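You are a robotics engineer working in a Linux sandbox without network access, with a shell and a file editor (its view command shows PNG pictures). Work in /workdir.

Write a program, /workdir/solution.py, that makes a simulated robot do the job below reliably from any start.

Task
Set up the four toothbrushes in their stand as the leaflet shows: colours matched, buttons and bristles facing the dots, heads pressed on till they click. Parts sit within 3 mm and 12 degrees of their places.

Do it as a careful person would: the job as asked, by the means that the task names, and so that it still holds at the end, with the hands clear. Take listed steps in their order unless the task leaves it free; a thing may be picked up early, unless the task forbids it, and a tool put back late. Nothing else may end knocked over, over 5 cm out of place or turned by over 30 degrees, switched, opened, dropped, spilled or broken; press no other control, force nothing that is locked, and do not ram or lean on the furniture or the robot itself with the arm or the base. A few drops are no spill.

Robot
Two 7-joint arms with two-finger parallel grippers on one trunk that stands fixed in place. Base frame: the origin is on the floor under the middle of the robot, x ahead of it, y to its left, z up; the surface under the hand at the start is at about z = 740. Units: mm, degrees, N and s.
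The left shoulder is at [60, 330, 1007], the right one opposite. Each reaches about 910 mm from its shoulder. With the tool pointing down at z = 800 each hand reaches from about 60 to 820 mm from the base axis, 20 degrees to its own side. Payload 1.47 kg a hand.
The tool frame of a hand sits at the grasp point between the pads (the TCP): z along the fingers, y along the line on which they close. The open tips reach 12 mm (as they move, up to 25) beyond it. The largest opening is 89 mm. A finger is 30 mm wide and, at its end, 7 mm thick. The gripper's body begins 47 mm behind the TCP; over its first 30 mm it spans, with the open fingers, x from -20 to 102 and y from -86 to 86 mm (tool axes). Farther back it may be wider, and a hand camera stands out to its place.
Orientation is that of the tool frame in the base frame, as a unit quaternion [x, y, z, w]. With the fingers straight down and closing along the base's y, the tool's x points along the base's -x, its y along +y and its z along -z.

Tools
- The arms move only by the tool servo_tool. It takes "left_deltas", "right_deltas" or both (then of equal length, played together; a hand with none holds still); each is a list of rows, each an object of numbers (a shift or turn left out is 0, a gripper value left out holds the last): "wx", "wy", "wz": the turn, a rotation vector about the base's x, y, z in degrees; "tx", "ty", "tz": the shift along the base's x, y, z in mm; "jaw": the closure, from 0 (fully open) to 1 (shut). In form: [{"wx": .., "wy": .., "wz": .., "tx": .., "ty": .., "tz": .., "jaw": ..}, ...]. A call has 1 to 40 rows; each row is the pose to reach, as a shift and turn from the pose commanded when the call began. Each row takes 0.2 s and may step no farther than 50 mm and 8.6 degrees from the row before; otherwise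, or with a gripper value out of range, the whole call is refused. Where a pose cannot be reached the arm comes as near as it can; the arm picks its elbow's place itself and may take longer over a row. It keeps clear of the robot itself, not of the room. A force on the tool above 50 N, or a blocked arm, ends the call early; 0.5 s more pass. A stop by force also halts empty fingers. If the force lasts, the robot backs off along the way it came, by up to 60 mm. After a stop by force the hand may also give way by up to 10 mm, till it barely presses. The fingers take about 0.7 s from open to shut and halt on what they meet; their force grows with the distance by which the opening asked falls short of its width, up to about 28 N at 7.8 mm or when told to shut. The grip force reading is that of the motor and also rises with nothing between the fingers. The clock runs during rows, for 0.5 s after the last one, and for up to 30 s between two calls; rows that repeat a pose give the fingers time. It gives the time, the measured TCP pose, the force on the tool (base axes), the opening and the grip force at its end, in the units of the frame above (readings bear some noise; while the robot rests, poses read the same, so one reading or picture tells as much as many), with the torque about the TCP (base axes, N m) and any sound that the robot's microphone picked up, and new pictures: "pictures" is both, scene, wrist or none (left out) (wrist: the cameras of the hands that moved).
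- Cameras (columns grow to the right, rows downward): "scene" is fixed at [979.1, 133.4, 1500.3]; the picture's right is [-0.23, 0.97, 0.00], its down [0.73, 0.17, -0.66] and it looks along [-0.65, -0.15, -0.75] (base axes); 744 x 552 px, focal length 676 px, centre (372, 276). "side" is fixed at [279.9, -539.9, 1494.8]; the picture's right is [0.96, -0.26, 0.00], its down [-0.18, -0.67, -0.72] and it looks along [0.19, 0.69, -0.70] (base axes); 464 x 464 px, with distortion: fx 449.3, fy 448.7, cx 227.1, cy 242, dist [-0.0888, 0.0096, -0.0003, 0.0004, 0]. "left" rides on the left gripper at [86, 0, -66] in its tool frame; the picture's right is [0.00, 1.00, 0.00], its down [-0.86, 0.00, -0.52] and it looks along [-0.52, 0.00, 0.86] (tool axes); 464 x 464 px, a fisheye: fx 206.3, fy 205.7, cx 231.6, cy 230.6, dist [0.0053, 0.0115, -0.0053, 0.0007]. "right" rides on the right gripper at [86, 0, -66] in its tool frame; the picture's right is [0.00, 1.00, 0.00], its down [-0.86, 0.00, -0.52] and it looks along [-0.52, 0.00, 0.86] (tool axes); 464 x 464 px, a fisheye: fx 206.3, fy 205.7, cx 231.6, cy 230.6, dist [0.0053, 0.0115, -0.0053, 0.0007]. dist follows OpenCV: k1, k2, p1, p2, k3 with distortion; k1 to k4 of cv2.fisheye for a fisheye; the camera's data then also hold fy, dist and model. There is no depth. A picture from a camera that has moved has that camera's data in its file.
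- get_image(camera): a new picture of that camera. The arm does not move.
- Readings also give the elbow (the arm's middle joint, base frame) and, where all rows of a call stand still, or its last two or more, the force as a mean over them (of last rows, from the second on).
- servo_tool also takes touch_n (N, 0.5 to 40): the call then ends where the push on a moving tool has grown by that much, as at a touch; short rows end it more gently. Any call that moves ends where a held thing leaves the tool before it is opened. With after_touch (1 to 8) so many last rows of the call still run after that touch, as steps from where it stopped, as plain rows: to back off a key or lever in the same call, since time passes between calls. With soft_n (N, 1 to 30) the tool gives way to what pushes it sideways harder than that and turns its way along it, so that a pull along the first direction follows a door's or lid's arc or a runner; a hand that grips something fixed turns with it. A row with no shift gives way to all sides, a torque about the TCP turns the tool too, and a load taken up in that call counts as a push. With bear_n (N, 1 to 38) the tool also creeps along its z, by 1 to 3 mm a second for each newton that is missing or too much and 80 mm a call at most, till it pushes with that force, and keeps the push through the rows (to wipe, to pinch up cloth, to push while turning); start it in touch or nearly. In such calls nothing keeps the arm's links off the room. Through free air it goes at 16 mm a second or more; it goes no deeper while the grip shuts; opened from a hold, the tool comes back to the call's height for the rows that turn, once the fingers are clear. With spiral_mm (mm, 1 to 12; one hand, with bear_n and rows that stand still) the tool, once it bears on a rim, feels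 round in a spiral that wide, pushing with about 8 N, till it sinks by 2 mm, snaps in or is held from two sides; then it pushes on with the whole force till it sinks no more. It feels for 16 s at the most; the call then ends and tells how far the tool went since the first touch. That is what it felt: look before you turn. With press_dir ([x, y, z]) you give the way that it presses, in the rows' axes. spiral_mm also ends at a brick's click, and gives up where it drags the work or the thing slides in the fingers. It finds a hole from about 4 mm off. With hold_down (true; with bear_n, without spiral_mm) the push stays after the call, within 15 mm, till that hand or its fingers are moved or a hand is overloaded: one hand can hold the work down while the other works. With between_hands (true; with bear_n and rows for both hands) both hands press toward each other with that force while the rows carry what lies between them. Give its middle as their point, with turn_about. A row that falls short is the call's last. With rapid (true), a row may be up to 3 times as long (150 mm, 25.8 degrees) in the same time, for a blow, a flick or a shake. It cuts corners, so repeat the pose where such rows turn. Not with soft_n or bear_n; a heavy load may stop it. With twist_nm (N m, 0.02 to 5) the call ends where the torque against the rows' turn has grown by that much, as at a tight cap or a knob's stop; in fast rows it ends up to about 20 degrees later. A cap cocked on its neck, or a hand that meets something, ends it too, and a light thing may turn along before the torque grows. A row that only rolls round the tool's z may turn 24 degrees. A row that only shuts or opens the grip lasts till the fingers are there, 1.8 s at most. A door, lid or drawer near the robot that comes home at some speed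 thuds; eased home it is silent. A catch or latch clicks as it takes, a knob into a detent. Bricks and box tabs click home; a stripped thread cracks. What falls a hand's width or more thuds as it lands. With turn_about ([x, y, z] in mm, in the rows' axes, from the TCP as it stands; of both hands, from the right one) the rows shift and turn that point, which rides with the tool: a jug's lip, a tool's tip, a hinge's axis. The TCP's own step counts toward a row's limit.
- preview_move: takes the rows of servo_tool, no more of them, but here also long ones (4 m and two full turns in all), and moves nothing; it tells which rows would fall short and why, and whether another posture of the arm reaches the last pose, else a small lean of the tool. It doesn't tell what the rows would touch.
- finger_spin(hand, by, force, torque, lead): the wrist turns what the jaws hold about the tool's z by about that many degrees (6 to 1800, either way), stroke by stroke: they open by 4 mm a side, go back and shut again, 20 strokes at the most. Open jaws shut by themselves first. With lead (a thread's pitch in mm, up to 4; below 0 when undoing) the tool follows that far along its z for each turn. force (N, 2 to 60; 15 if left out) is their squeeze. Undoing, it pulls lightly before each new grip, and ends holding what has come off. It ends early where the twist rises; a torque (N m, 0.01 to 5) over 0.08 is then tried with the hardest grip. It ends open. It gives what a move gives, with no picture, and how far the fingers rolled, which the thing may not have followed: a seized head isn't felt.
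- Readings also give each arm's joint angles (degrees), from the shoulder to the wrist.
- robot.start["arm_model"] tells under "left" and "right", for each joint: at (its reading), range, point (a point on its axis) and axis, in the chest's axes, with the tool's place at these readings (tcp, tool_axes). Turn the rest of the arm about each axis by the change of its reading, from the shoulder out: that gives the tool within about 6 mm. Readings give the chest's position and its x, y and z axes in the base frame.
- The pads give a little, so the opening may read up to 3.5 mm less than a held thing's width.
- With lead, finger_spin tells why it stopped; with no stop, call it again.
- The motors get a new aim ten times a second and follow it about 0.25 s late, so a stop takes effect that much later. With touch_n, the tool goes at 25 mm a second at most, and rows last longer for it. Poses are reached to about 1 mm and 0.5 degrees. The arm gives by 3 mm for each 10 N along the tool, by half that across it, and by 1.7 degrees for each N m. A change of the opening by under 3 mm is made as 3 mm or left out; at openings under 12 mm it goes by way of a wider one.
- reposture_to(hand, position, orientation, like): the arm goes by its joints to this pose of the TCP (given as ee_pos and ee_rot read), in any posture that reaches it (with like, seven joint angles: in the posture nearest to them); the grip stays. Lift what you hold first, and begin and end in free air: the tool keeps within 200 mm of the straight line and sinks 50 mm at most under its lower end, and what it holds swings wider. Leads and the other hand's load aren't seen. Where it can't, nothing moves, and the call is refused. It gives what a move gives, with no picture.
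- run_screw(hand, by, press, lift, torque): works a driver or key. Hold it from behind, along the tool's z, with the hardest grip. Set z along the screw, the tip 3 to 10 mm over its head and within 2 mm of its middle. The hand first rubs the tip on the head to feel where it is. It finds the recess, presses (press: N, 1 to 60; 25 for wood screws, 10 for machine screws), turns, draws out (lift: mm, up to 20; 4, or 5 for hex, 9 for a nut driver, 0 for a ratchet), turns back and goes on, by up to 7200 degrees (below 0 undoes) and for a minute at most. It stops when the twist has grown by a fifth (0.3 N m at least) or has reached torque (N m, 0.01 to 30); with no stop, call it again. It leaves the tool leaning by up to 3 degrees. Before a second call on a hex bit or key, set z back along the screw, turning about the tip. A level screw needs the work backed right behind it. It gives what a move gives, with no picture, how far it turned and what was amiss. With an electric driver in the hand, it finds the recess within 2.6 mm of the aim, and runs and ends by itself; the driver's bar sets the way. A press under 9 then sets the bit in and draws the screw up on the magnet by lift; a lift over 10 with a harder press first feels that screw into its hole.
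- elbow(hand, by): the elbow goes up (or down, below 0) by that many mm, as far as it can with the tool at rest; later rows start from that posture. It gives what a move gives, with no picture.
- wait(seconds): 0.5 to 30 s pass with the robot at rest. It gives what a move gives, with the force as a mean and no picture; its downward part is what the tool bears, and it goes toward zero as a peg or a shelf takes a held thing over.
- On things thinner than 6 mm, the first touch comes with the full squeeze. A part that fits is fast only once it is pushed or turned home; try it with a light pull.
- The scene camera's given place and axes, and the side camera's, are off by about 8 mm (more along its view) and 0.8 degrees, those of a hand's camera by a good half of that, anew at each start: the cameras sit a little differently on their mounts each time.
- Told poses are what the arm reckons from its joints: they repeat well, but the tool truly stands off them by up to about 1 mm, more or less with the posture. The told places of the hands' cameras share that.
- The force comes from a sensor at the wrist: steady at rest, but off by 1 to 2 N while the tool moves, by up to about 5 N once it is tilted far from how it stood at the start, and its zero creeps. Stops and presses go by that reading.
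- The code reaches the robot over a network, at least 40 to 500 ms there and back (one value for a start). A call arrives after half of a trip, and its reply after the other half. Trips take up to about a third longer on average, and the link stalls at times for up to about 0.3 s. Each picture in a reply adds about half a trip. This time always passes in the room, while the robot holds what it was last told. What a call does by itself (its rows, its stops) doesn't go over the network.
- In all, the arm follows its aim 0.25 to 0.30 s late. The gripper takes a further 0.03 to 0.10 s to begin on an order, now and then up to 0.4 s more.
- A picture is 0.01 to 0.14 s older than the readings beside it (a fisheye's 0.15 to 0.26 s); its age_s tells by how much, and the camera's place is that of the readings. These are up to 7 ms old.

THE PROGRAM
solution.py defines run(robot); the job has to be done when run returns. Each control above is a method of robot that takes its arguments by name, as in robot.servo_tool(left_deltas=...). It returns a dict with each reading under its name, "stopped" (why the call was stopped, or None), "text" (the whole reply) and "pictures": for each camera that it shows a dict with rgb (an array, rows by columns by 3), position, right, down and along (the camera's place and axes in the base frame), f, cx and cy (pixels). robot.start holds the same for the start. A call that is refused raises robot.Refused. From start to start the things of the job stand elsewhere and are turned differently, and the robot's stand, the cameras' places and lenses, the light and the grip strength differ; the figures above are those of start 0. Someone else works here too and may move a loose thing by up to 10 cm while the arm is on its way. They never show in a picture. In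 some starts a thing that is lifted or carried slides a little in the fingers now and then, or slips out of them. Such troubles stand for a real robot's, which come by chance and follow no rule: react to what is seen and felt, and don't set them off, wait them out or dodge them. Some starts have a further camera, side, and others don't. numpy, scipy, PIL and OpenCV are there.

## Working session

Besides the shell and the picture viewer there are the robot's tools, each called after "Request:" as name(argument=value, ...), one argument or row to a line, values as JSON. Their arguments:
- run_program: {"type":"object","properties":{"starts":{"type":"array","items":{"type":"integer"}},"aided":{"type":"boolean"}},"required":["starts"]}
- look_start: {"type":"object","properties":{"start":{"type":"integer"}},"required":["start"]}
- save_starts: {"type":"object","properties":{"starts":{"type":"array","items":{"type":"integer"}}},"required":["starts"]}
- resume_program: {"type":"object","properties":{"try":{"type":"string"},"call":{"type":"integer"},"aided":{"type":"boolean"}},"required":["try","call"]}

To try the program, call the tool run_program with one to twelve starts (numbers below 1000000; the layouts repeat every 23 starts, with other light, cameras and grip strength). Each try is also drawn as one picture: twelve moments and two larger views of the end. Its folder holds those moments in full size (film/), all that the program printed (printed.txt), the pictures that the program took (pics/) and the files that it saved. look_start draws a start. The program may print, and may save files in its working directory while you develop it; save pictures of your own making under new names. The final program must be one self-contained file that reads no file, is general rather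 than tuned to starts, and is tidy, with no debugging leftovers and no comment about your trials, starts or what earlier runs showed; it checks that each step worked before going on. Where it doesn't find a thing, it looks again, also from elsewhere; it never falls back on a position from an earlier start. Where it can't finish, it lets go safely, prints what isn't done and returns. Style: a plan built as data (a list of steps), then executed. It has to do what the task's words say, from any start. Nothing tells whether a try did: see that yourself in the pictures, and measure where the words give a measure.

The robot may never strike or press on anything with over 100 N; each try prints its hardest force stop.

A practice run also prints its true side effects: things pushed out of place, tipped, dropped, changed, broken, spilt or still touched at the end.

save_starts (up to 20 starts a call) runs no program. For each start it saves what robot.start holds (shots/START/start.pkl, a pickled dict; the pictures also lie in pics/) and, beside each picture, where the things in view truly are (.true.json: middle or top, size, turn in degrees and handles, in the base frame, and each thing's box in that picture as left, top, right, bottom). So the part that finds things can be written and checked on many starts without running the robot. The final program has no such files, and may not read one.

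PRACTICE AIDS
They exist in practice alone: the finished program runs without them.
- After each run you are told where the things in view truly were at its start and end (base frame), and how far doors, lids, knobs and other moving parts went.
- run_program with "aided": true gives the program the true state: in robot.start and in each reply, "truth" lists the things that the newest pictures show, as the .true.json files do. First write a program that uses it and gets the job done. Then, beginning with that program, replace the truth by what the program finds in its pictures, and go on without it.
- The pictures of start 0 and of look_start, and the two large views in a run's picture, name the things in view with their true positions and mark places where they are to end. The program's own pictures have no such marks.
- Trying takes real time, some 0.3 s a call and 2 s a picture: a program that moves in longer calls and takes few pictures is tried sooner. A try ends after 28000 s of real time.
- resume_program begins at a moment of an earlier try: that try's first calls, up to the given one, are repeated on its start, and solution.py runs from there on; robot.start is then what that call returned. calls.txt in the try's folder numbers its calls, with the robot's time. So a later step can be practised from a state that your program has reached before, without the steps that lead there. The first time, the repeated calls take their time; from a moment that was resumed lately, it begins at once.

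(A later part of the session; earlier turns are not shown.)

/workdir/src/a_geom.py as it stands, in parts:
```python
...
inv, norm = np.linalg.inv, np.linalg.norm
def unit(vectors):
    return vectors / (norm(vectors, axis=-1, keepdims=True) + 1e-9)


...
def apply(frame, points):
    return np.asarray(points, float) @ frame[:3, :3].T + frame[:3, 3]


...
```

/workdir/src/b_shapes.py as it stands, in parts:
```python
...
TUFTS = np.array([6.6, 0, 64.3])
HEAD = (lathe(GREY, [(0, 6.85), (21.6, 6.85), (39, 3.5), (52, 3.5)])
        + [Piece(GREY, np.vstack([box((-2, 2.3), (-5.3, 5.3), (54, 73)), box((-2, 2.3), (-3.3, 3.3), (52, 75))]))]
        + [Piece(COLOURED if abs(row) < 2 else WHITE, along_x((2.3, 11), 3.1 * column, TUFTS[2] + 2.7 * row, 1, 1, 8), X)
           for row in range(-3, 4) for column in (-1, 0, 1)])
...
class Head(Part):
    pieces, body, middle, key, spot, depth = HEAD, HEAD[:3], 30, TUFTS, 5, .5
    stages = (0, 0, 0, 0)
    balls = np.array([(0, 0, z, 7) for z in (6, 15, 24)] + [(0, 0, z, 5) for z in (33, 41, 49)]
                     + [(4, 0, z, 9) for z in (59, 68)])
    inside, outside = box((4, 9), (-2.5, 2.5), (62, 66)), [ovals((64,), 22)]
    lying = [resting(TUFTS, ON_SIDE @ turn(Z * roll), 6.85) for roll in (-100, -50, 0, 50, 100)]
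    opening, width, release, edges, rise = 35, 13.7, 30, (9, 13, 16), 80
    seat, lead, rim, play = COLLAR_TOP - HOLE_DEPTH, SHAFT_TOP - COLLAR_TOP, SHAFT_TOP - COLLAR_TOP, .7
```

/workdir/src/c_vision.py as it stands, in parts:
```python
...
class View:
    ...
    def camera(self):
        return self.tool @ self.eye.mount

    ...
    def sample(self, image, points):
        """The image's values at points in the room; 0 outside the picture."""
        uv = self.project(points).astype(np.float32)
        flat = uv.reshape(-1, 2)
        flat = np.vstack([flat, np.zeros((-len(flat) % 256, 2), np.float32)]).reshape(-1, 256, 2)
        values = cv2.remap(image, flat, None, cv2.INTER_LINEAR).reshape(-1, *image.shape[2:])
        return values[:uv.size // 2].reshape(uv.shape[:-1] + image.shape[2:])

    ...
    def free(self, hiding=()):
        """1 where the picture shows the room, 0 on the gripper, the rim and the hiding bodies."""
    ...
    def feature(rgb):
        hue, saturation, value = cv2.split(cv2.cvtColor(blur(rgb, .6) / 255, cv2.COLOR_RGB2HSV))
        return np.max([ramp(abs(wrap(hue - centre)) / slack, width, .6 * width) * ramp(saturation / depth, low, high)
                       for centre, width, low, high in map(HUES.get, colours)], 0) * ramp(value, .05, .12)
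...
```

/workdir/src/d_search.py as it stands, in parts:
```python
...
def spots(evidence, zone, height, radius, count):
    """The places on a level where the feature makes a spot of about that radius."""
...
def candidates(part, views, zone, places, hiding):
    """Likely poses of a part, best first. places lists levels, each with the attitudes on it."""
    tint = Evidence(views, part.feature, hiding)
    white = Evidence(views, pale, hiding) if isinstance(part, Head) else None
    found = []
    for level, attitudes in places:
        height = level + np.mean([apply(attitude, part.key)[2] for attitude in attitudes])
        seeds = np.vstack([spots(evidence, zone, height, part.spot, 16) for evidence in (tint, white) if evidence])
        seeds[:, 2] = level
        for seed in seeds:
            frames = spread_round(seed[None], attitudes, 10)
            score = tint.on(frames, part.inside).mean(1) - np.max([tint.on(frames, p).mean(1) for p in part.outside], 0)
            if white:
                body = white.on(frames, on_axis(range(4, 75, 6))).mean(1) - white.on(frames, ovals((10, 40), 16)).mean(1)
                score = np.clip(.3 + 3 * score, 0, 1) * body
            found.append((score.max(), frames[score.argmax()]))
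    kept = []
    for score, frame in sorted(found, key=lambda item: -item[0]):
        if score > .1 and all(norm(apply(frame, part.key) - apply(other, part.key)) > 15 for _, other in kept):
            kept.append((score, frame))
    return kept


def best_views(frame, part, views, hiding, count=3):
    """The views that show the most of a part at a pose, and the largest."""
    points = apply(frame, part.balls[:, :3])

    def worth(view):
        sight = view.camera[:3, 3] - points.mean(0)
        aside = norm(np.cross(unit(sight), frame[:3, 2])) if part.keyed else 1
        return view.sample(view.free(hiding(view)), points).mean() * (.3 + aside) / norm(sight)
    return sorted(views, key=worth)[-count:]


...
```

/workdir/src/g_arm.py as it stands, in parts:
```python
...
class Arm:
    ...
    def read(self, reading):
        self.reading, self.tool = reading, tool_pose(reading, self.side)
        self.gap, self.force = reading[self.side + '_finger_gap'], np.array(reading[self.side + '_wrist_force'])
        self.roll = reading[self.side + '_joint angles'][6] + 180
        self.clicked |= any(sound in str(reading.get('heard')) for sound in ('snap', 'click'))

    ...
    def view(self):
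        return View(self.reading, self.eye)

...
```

View /workdir/v/a.png

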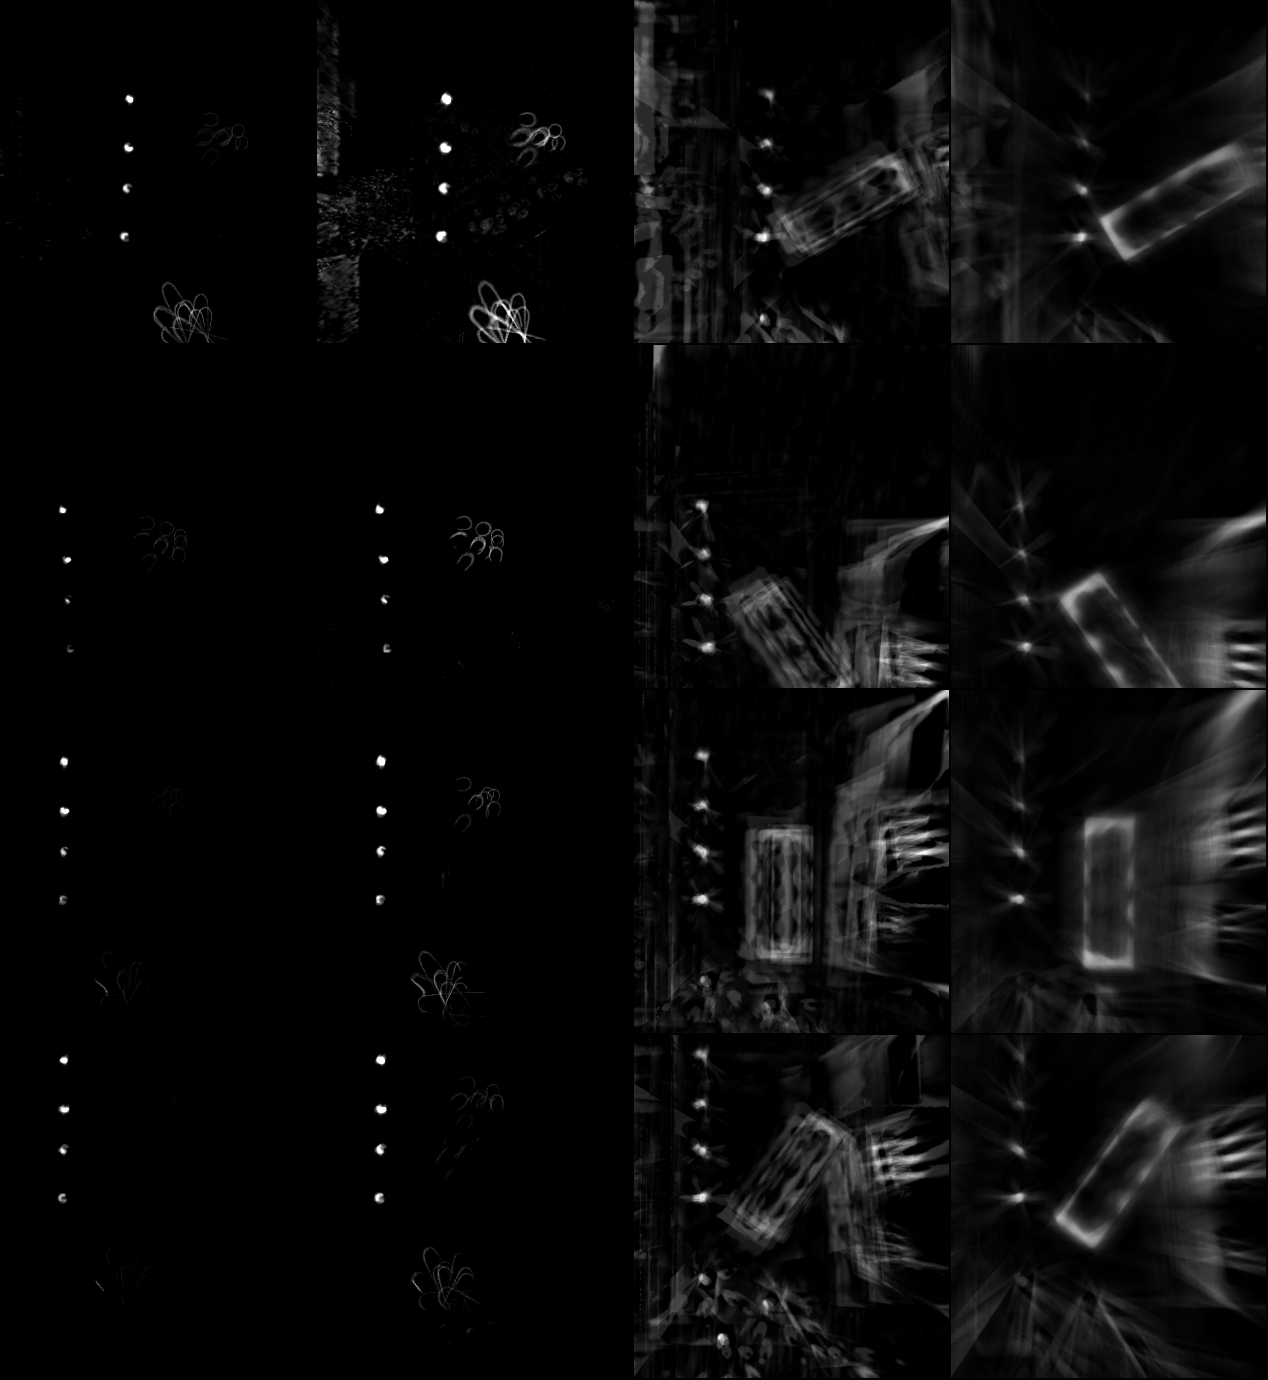

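```bash
cd /workdir && python3 - <<'EOF'
p='src/d_search.py'; s=open(p).read()
s=s.replace("seeds = np.vstack([spots(evidence, zone, height, part.spot, 16) for evidence in (tint, white) if evidence])","seeds = spots(tint, zone, height, part.spot, 12)")
s=s.replace("score = np.clip(.3 + 3 * score, 0, 1) * body","score = np.sqrt(max(score.max(), 0)) * (.5 + body)")
s=s.replace('''    points = apply(frame, part.balls[:, :3])

    def worth(view):
        sight = view.camera[:3, 3] - points.mean(0)
        aside = norm(np.cross(unit(sight), frame[:3, 2])) if part.keyed else 1
        return view.sample(view.free(hiding(view)), points).mean() * (.3 + aside) / norm(sight)''','''    points, coloured = apply(frame, part.balls[:, :3]), apply(frame, part.inside)

    def worth(view):
        shown = view.sample(view.free(hiding(view)), points).mean()
        colour = view.sample(part.feature(view.rgb).astype(np.float32), coloured).mean()
        return shown * (.3 + colour) / norm(view.camera[:3, 3] - points.mean(0))''')
open(p,'w').write(s)
p='src/b_shapes.py'; s=open(p).read()
s=s.replace("HEAD, HEAD[:3], 30, TUFTS, 5, .5","HEAD, HEAD[:3], 30, TUFTS, 6, .45")
open(p,'w').write(s)
EOF
python3 dev/h4.py 1 3 4 5 13 > /tmp/a & python3 dev/h4.py 16 19 20 21 22 > /tmp/b; wait; cat /tmp/a /tmp/b | sed -E 's/\[([0-9.]+) [0-9]+\/-?[0-9]+ /[\1 /g'
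```

```text
009_start1
   [0.76 m0.94 1/-1] 0.43| [0.60 m0.89 0/-6] 0.46| [0.80 m0.91 0/1] 0.40| [0.65 m0.75 1/146] 0.33| 7.4s
   [0.23 m0.75 3/-0] 0.11| [0.41 m0.58 4/-0] 0.00| [0.20 m0.59 3/-0] 0.00| [0.38 m0.53 0/-0] 0.00| 2.3s
   [0.54 m0.70 1/-1] [0.47 m0.73 3/-7] [0.40 m0.78 3/3] [0.35 m0.77 2/-2] [0.19 m-0.09 177/-42] 0.47| 5.2s
009_start3
   [0.56 m0.85 2/1] 0.32| [0.75 m0.94 1/3] 0.47| [0.77 m0.90 1/3] 0.45| [0.65 m0.91 1/-0] 0.48| 7.2s
   [0.52 m0.74 2/-0] 0.24| [0.64 m0.74 4/-0] 0.15| [0.31 m0.77 1/-0] 0.19| [0.67 m0.72 1/-0] 0.00| 2.2s
   [0.38 m0.66 2/-1] [0.33 m0.70 3/-4] [0.27 m0.37 1/-2] [0.25 m0.55 2/-2] [0.15 m0.00 327/78] 0.33| 5.3s
009_start4
   [0.53 m0.92 0/2] 0.38| [0.76 m0.92 0/0] 0.46| [0.82 m0.85 0/3] 0.30| [0.68 m0.88 0/0] 0.37| 6.7s
   [0.37 m0.73 4/-0] 0.14| [0.74 m0.87 3/-0] 0.12| [0.41 m0.71 1/-0] 0.13| [0.55 m0.73 1/-0] 0.12| 1.9s
   [0.40 m0.69 3/-2] [0.40 m0.60 3/12] [0.39 m0.66 2/-11] [0.36 m0.46 3/11] 0.40| 3.8s
009_start5
   [0.59 m0.93 0/0] 0.34| [0.66 m0.94 2/1] 0.41| [0.79 m0.89 1/-1] 0.36| [0.65 m0.88 3/0] 0.34| 7.4s
   [0.41 m0.82 5/-0] 0.16| [0.52 m0.70 5/-0] 0.00| [0.26 m0.75 4/-0] 0.00| [0.51 m0.62 4/-0] 0.00| 2.2s
   [0.53 m0.67 3/-3] [0.49 m0.60 1/-3] [0.47 m0.57 2/-8] [0.39 m0.58 6/-103] [0.15 m0.00 155/-136] 0.49| 5.4s
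009_start13
   [0.53 m0.94 1/3] 0.34| [0.61 m0.95 1/-1] 0.45| [0.67 m0.91 0/1] 0.37| [0.71 m0.86 1/2] 0.29| 7.3s
   [0.44 m0.68 3/-0] 0.20| [0.65 m0.87 3/-0] 0.29| [0.21 m0.75 1/-0] 0.19| [0.49 m0.61 1/-0] 0.22| 2.0s
   [0.49 m0.69 2/-5] [0.42 m0.59 2/-1] [0.38 m0.61 2/-15] [0.35 m0.63 1/4] [0.32 m0.01 687/-125] 0.42| 4.8s
009_start16
   [0.58 m0.91 0/3] 0.32| [0.55 m0.89 0/-1] 0.39| [0.77 m0.89 1/1] 0.36| [0.65 m0.87 0/0] 0.39| 7.1s
   [0.39 m0.72 3/-0] 0.15| [0.61 m0.65 4/-0] 0.18| [0.41 m0.76 2/-0] 0.16| [0.52 m0.58 1/0] 0.23| 2.3s
   [0.62 m0.80 1/-5] [0.55 m0.77 2/-3] [0.47 m0.76 1/-1] [0.41 m0.76 2/-1] [0.23 m0.00 636/-127] 0.55| 5.2s
009_start19
   [0.52 m0.90 1/-2] 0.39| [0.66 m0.94 1/-1] 0.43| [0.78 m0.90 1/-1] 0.38| [0.64 m0.87 1/0] 0.33| 6.9s
   [0.42 m0.69 3/-0] 0.18| [0.81 m0.73 4/-0] 0.00| [0.40 m0.58 3/-0] 0.00| [0.68 m0.80 2/-0] 0.00| 2.0s
   [0.53 m0.76 3/16] [0.53 m0.74 3/-2] [0.52 m0.76 2/-4] [0.47 m0.66 2/-30] [0.22 m0.01 165/-65] 0.53| 5.5s
009_start20
   [0.52 m0.92 0/0] 0.34| [0.52 m0.94 1/-2] 0.46| [0.72 m0.91 0/2] 0.37| [0.70 m0.87 0/0] 0.40| 7.2s
   [0.44 m0.70 3/-0] 0.20| [0.59 m0.65 4/-0] 0.25| [0.32 m0.70 1/0] 0.17| [0.57 m0.66 3/-0] 0.13| 2.1s
   [0.50 m0.76 2/-4] [0.43 m0.70 2/-11] [0.42 m0.78 2/7] [0.39 m0.01 681/-124] [0.36 m0.73 3/5] 0.43| 4.8s
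009_start21
   [0.51 m0.94 1/2] 0.35| [0.67 m0.95 0/-1] 0.47| [0.73 m0.91 0/2] 0.39| [0.67 m0.85 1/0] 0.36| 7.4s
   [0.63 m0.84 2/-0] 0.24| [0.78 m0.85 1/-0] 0.13| [0.39 m0.74 1/-0] 0.17| [0.60 m0.72 1/-0] 0.17| 2.1s
   [0.52 m0.70 2/-11] [0.51 m0.68 3/-6] [0.47 m0.60 3/-3] [0.45 m0.64 3/-2] [0.20 m-0.01 161/-85] 0.51| 5.2s
009_start22
   [0.62 m0.93 0/-1] 0.42| [0.74 m0.93 0/-2] 0.45| [0.79 m0.90 1/1] 0.33| [0.58 m0.87 1/-1] 0.39| 6.9s
   [0.46 m0.72 4/-0] 0.14| [0.68 m0.80 1/-0] 0.13| [0.51 m0.72 1/0] 0.00| [0.66 m0.75 3/-0] 0.00| 1.9s
   [0.49 m0.81 3/-6] [0.45 m0.78 2/-2] [0.44 m0.64 2/-2] [0.41 m0.71 2/-23] 0.45| 4.1s
```

```bash
cd /workdir && wc -l src/* dev/trace.py dev/lib.py && cat src/a_geom.py src/b_shapes.py
```

```text
   76 src/a_geom.py
  143 src/b_shapes.py
  258 src/c_vision.py
  108 src/d_search.py
   64 src/e_calib.py
  190 src/f_plan.py
  116 src/g_arm.py
  130 src/h_scene.py
  261 src/i_job.py
   67 dev/trace.py
   32 dev/lib.py
 1445 total
"""Set up four toothbrushes in their stand: handles first, then marker rings, then brush heads.

Lengths are in mm, angles in degrees, forces in N. A pose is a 4 x 4 matrix in the base frame.
A part's own frame has its origin in the middle of its foot, z along its axis and x out of its
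front (button, bristles). The stand's frame lies in the middle of its top, x toward the dots.
"""
import functools
import itertools
from collections import namedtuple

import cv2
import numpy as np
from scipy.optimize import least_squares
from scipy.spatial.transform import Rotation


class Mishap(Exception):
    """Something has gone otherwise than planned; the step may be tried again."""


# ------------------------------------------------------------------------------------ geometry

X, Y, Z = np.eye(3)
inv, norm = np.linalg.inv, np.linalg.norm


def unit(vectors):
    return vectors / (norm(vectors, axis=-1, keepdims=True) + 1e-9)


def dot(first, second):
    return (first * second).sum(-1)


def pose(position=(0, 0, 0), rotation=np.eye(3)):
    result = np.eye(4)
    result[:3, :3], result[:3, 3] = rotation, position
    return result


def turn(vector):
    """The pose that turns by a rotation vector."""
    return pose(rotation=Rotation.from_rotvec(np.array(vector, float), degrees=True).as_matrix())


def rotvec(rotation):
    return Rotation.from_matrix(rotation[..., :3, :3].copy()).as_rotvec(degrees=True)


def apply(frame, points):
    return np.asarray(points, float) @ frame[:3, :3].T + frame[:3, 3]


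def upright(position, yaw):
    return pose(position) @ turn(Z * yaw)


def yaw_of(frame):
    return np.degrees(np.arctan2(frame[1, 0] - frame[0, 1], frame[0, 0] + frame[1, 1]))


def lean_of(frame):
    return np.degrees(np.arccos(np.clip(frame[2, 2], -1, 1)))


def wrap(angle):
    return (angle + 180) % 360 - 180


def ramp(value, low, high):
    return np.clip((value - low) / (high - low), 0, 1)


def differ(first, second, shift, angle):
    """Whether two poses lie farther apart than a shift or a turn."""
    return norm(first[:3, 3] - second[:3, 3]) > shift or norm(rotvec(inv(first) @ second)) > angle
# -------------------------------------------------------------------------------- the products

COLOURS = ('blue', 'pink', 'green', 'yellow')
# hue, tolerance of the hue, and the saturations over which a pixel comes to count
HUES = dict(blue=(215, 20, .28, .48), pink=(338, 26, .14, .34), green=(132, 28, .15, .38),
            yellow=(46, 12, .42, .60), teal=(183, 17, .15, .42))
COLOURED, WHITE, GREY, UNSURE = range(4)

STAND_SIZE = (68, 208, 36)
SLOTS = (-78, -26, 26, 78)                  # along the stand's y
DOTS = np.array([(20, y, 0) for y in SLOTS], float)
HOLES = np.array([(-6, y, 0) for y in SLOTS], float)
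DOT_RADIUS, HOLE_DEPTH, BOARD_HEIGHT = 6.75, 26, 12
SHOULDER, COLLAR_TOP, SHAFT_TOP, RING_HEIGHT = 104, 112, 132, 8

# A convex piece of a shape; one with a facing sits on the side of the body that faces that way.
Piece = namedtuple('Piece', 'label points facing', defaults=[None])


def oval(z, half_y, half_x=None, count=24):
    angle = np.arange(count) * 2 * np.pi / count
    return np.c_[(half_x or half_y) * np.cos(angle), half_y * np.sin(angle), np.full(count, z)]


def lathe(label, profile, flat=1.0):
    ovals = [oval(z, radius, radius * flat) for z, radius in profile]
    return [Piece(label, np.vstack(pair)) for pair in zip(ovals, ovals[1:])]


def box(xs, ys, zs):
    return np.array(list(itertools.product(xs, ys, zs)), float)


def outline(pieces):
    return np.vstack([piece.points for piece in pieces])


def along_x(xs, y, z, half_y, half_z, count=10):
    """An oval rod that points out of the front."""
    rim = oval(0, half_y, half_z, count)[:, [2, 1, 0]]
    return np.vstack([rim + (x, y, z) for x in xs])


STAND_TOP = ([Piece(GREY, oval(0, 15.5, 12.5) + hole) for hole in HOLES]
             + [Piece(COLOURED, oval(0, DOT_RADIUS) + mark) for mark in DOTS])
STAND_BLOCKS = [box((-34, 34), (y - 26, y + 26), (-36, 0)) for y in SLOTS]
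STAND_BALLS = np.array([(x, y, -4, 4) for x in np.linspace(-30, 30, 6) for y in np.linspace(-100, 100, 18)])
HANDLE_PROFILE = [(0, 12.8), (26, 12.8), (50, 13.7), (72, 13.8), (90, 13.2), (100, 12.5), (104.5, 11)]
BUTTON = np.array([11.5, 0, 75])
HANDLE_TOP = (lathe(WHITE, [(104.5, 5.8), (COLLAR_TOP, 5.8)]) + lathe(GREY, [(COLLAR_TOP, 2.4), (SHAFT_TOP, 2.4)])
              + [Piece(WHITE, along_x((10.5, 12), 0, BUTTON[2], 5.4, 7.5, 16), X)])
HANDLE = lathe(COLOURED, HANDLE_PROFILE, .81) + HANDLE_TOP
RING = [Piece(COLOURED, np.vstack([oval(0, 8.7), oval(RING_HEIGHT, 8.7)])),
        Piece(UNSURE, oval(RING_HEIGHT, 5.5), Z), Piece(UNSURE, oval(0, 5.5), -Z)]
SEATED_HANDLE = HANDLE[1:]
RINGED_HANDLE = (SEATED_HANDLE[:-3] + lathe(COLOURED, [(SHOULDER, 8.7), (COLLAR_TOP, 8.7)])
                 + [Piece(WHITE, oval(COLLAR_TOP, 5.8))] + HANDLE_TOP[1:])
TUFTS = np.array([6.6, 0, 64.3])
HEAD = (lathe(GREY, [(0, 6.85), (21.6, 6.85), (39, 3.5), (52, 3.5)])
        + [Piece(GREY, np.vstack([box((-2, 2.3), (-5.3, 5.3), (54, 73)), box((-2, 2.3), (-3.3, 3.3), (52, 75))]))]
        + [Piece(COLOURED if abs(row) < 2 else WHITE, along_x((2.3, 11), 3.1 * column, TUFTS[2] + 2.7 * row, 1, 1, 8), X)
           for row in range(-3, 4) for column in (-1, 0, 1)])


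def on_axis(heights):
    return np.outer(heights, Z)


def ovals(heights, radius):
    return np.vstack([oval(z, radius, count=8) for z in heights])


def resting(key, rotation, height):
    """A part's pose on a level at 0, with its key point over the origin."""
    frame = pose(Z * height) @ rotation
    frame[:2, 3] = -apply(frame, key)[:2]
    return frame


ON_SIDE = turn(-90 * Y)                     # the front faces up


class Part:
    """A part, where it is and which slot it has gone to. The subclasses describe the kinds.

    pieces, balls    its shape for drawing and for keeping clear
    key, spot        a well coloured point, and the radius of the spot that it makes
    inside, outside  points with and without its colour
    lying            how it may lie once it has fallen; perch is its foot's height as supplied
    opening, width, release  the gap of the fingers to take it, round it and to leave it
    edges            heights up its axis at which the fingers may end
    rise             how far over a grasp the hand is clear of it
    seat             the height of its foot over the stand's top, once in place
    lead, rim        how far over the seat it hangs free, and where it may catch
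    play             how far off the middle it still goes on
    """
    keyed, spin_step, edge_rise, perch, depth, stages = True, 15, 0, 0, 1, (3, 2, 2, 1, 0)
    least_match, push = .42, 8

    def __init__(self, colour):
        self.colour, self.pose, self.slot, self.views = colour, None, None, []
        self.last_seen = np.array([550., 0, 0])
        self.feature = tinted(colour, depth=self.depth)

    def shows(self, found):
        """Whether a fit from close by has found the part."""
        return found.match > self.least_match

    def __str__(self):
        return f'{self.colour} {type(self).__name__.lower()}'


class Handle(Part):
    pieces, body, middle, key, spot = HANDLE, lathe(COLOURED, HANDLE_PROFILE, .95) + HANDLE_TOP[:2], 66, 50 * Z, 12
    balls = np.array([(0, 0, z, 14) for z in range(12, 100, 10)] + [(0, 0, 106, 8), (0, 0, 119, 4), (0, 0, 128, 4)])
    inside, outside = on_axis(range(8, 100, 12)), [ovals((20, 50, 80), 26), on_axis((-12, 122))]
    lying = [resting(z * Z, ON_SIDE, 11) for z in range(10, 100, 8)]
    opening, width, release, edges, edge_rise, spin_step, rise = 50, 27, 39, (87,), .1, 90, 62
    seat, lead, rim, play = -HOLE_DEPTH, HOLE_DEPTH, HOLE_DEPTH, 1.5


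class Ring(Part):
    pieces, body, middle, key, spot, depth = RING, RING, 4, 5 * Z, 13, .8
    balls = np.array([(0, 0, 4, 9.5)])
    inside, outside = ovals((3, 7), 7.3), [ovals((4,), 17), on_axis((25, 35, 45))]
    lying, perch = [resting(4 * Z, ON_SIDE, 8.7)], 8
    opening, width, release, edges, edge_rise, rise, keyed = 35, 17.3, 27, (1,), 1 / 16, 58, False
    seat, lead, rim, play = SHOULDER - HOLE_DEPTH, SHAFT_TOP - SHOULDER, RING_HEIGHT, 1.1


class Head(Part):
    pieces, body, middle, key, spot, depth = HEAD, HEAD[:3], 30, TUFTS, 6, .45
    stages = (0, 0, 0, 0)
    balls = np.array([(0, 0, z, 7) for z in (6, 15, 24)] + [(0, 0, z, 5) for z in (33, 41, 49)]
                     + [(4, 0, z, 9) for z in (59, 68)])
    inside, outside = box((4, 9), (-2.5, 2.5), (62, 66)), [ovals((64,), 22)]
    lying = [resting(TUFTS, ON_SIDE @ turn(Z * roll), 6.85) for roll in (-100, -50, 0, 50, 100)]
    opening, width, release, edges, rise = 35, 13.7, 30, (9, 13, 16), 80
    seat, lead, rim, play = COLLAR_TOP - HOLE_DEPTH, SHAFT_TOP - COLLAR_TOP, SHAFT_TOP - COLLAR_TOP, .7
    least_match, push = .25, 40

    def shows(self, found):
        return found.sharp > .4
```

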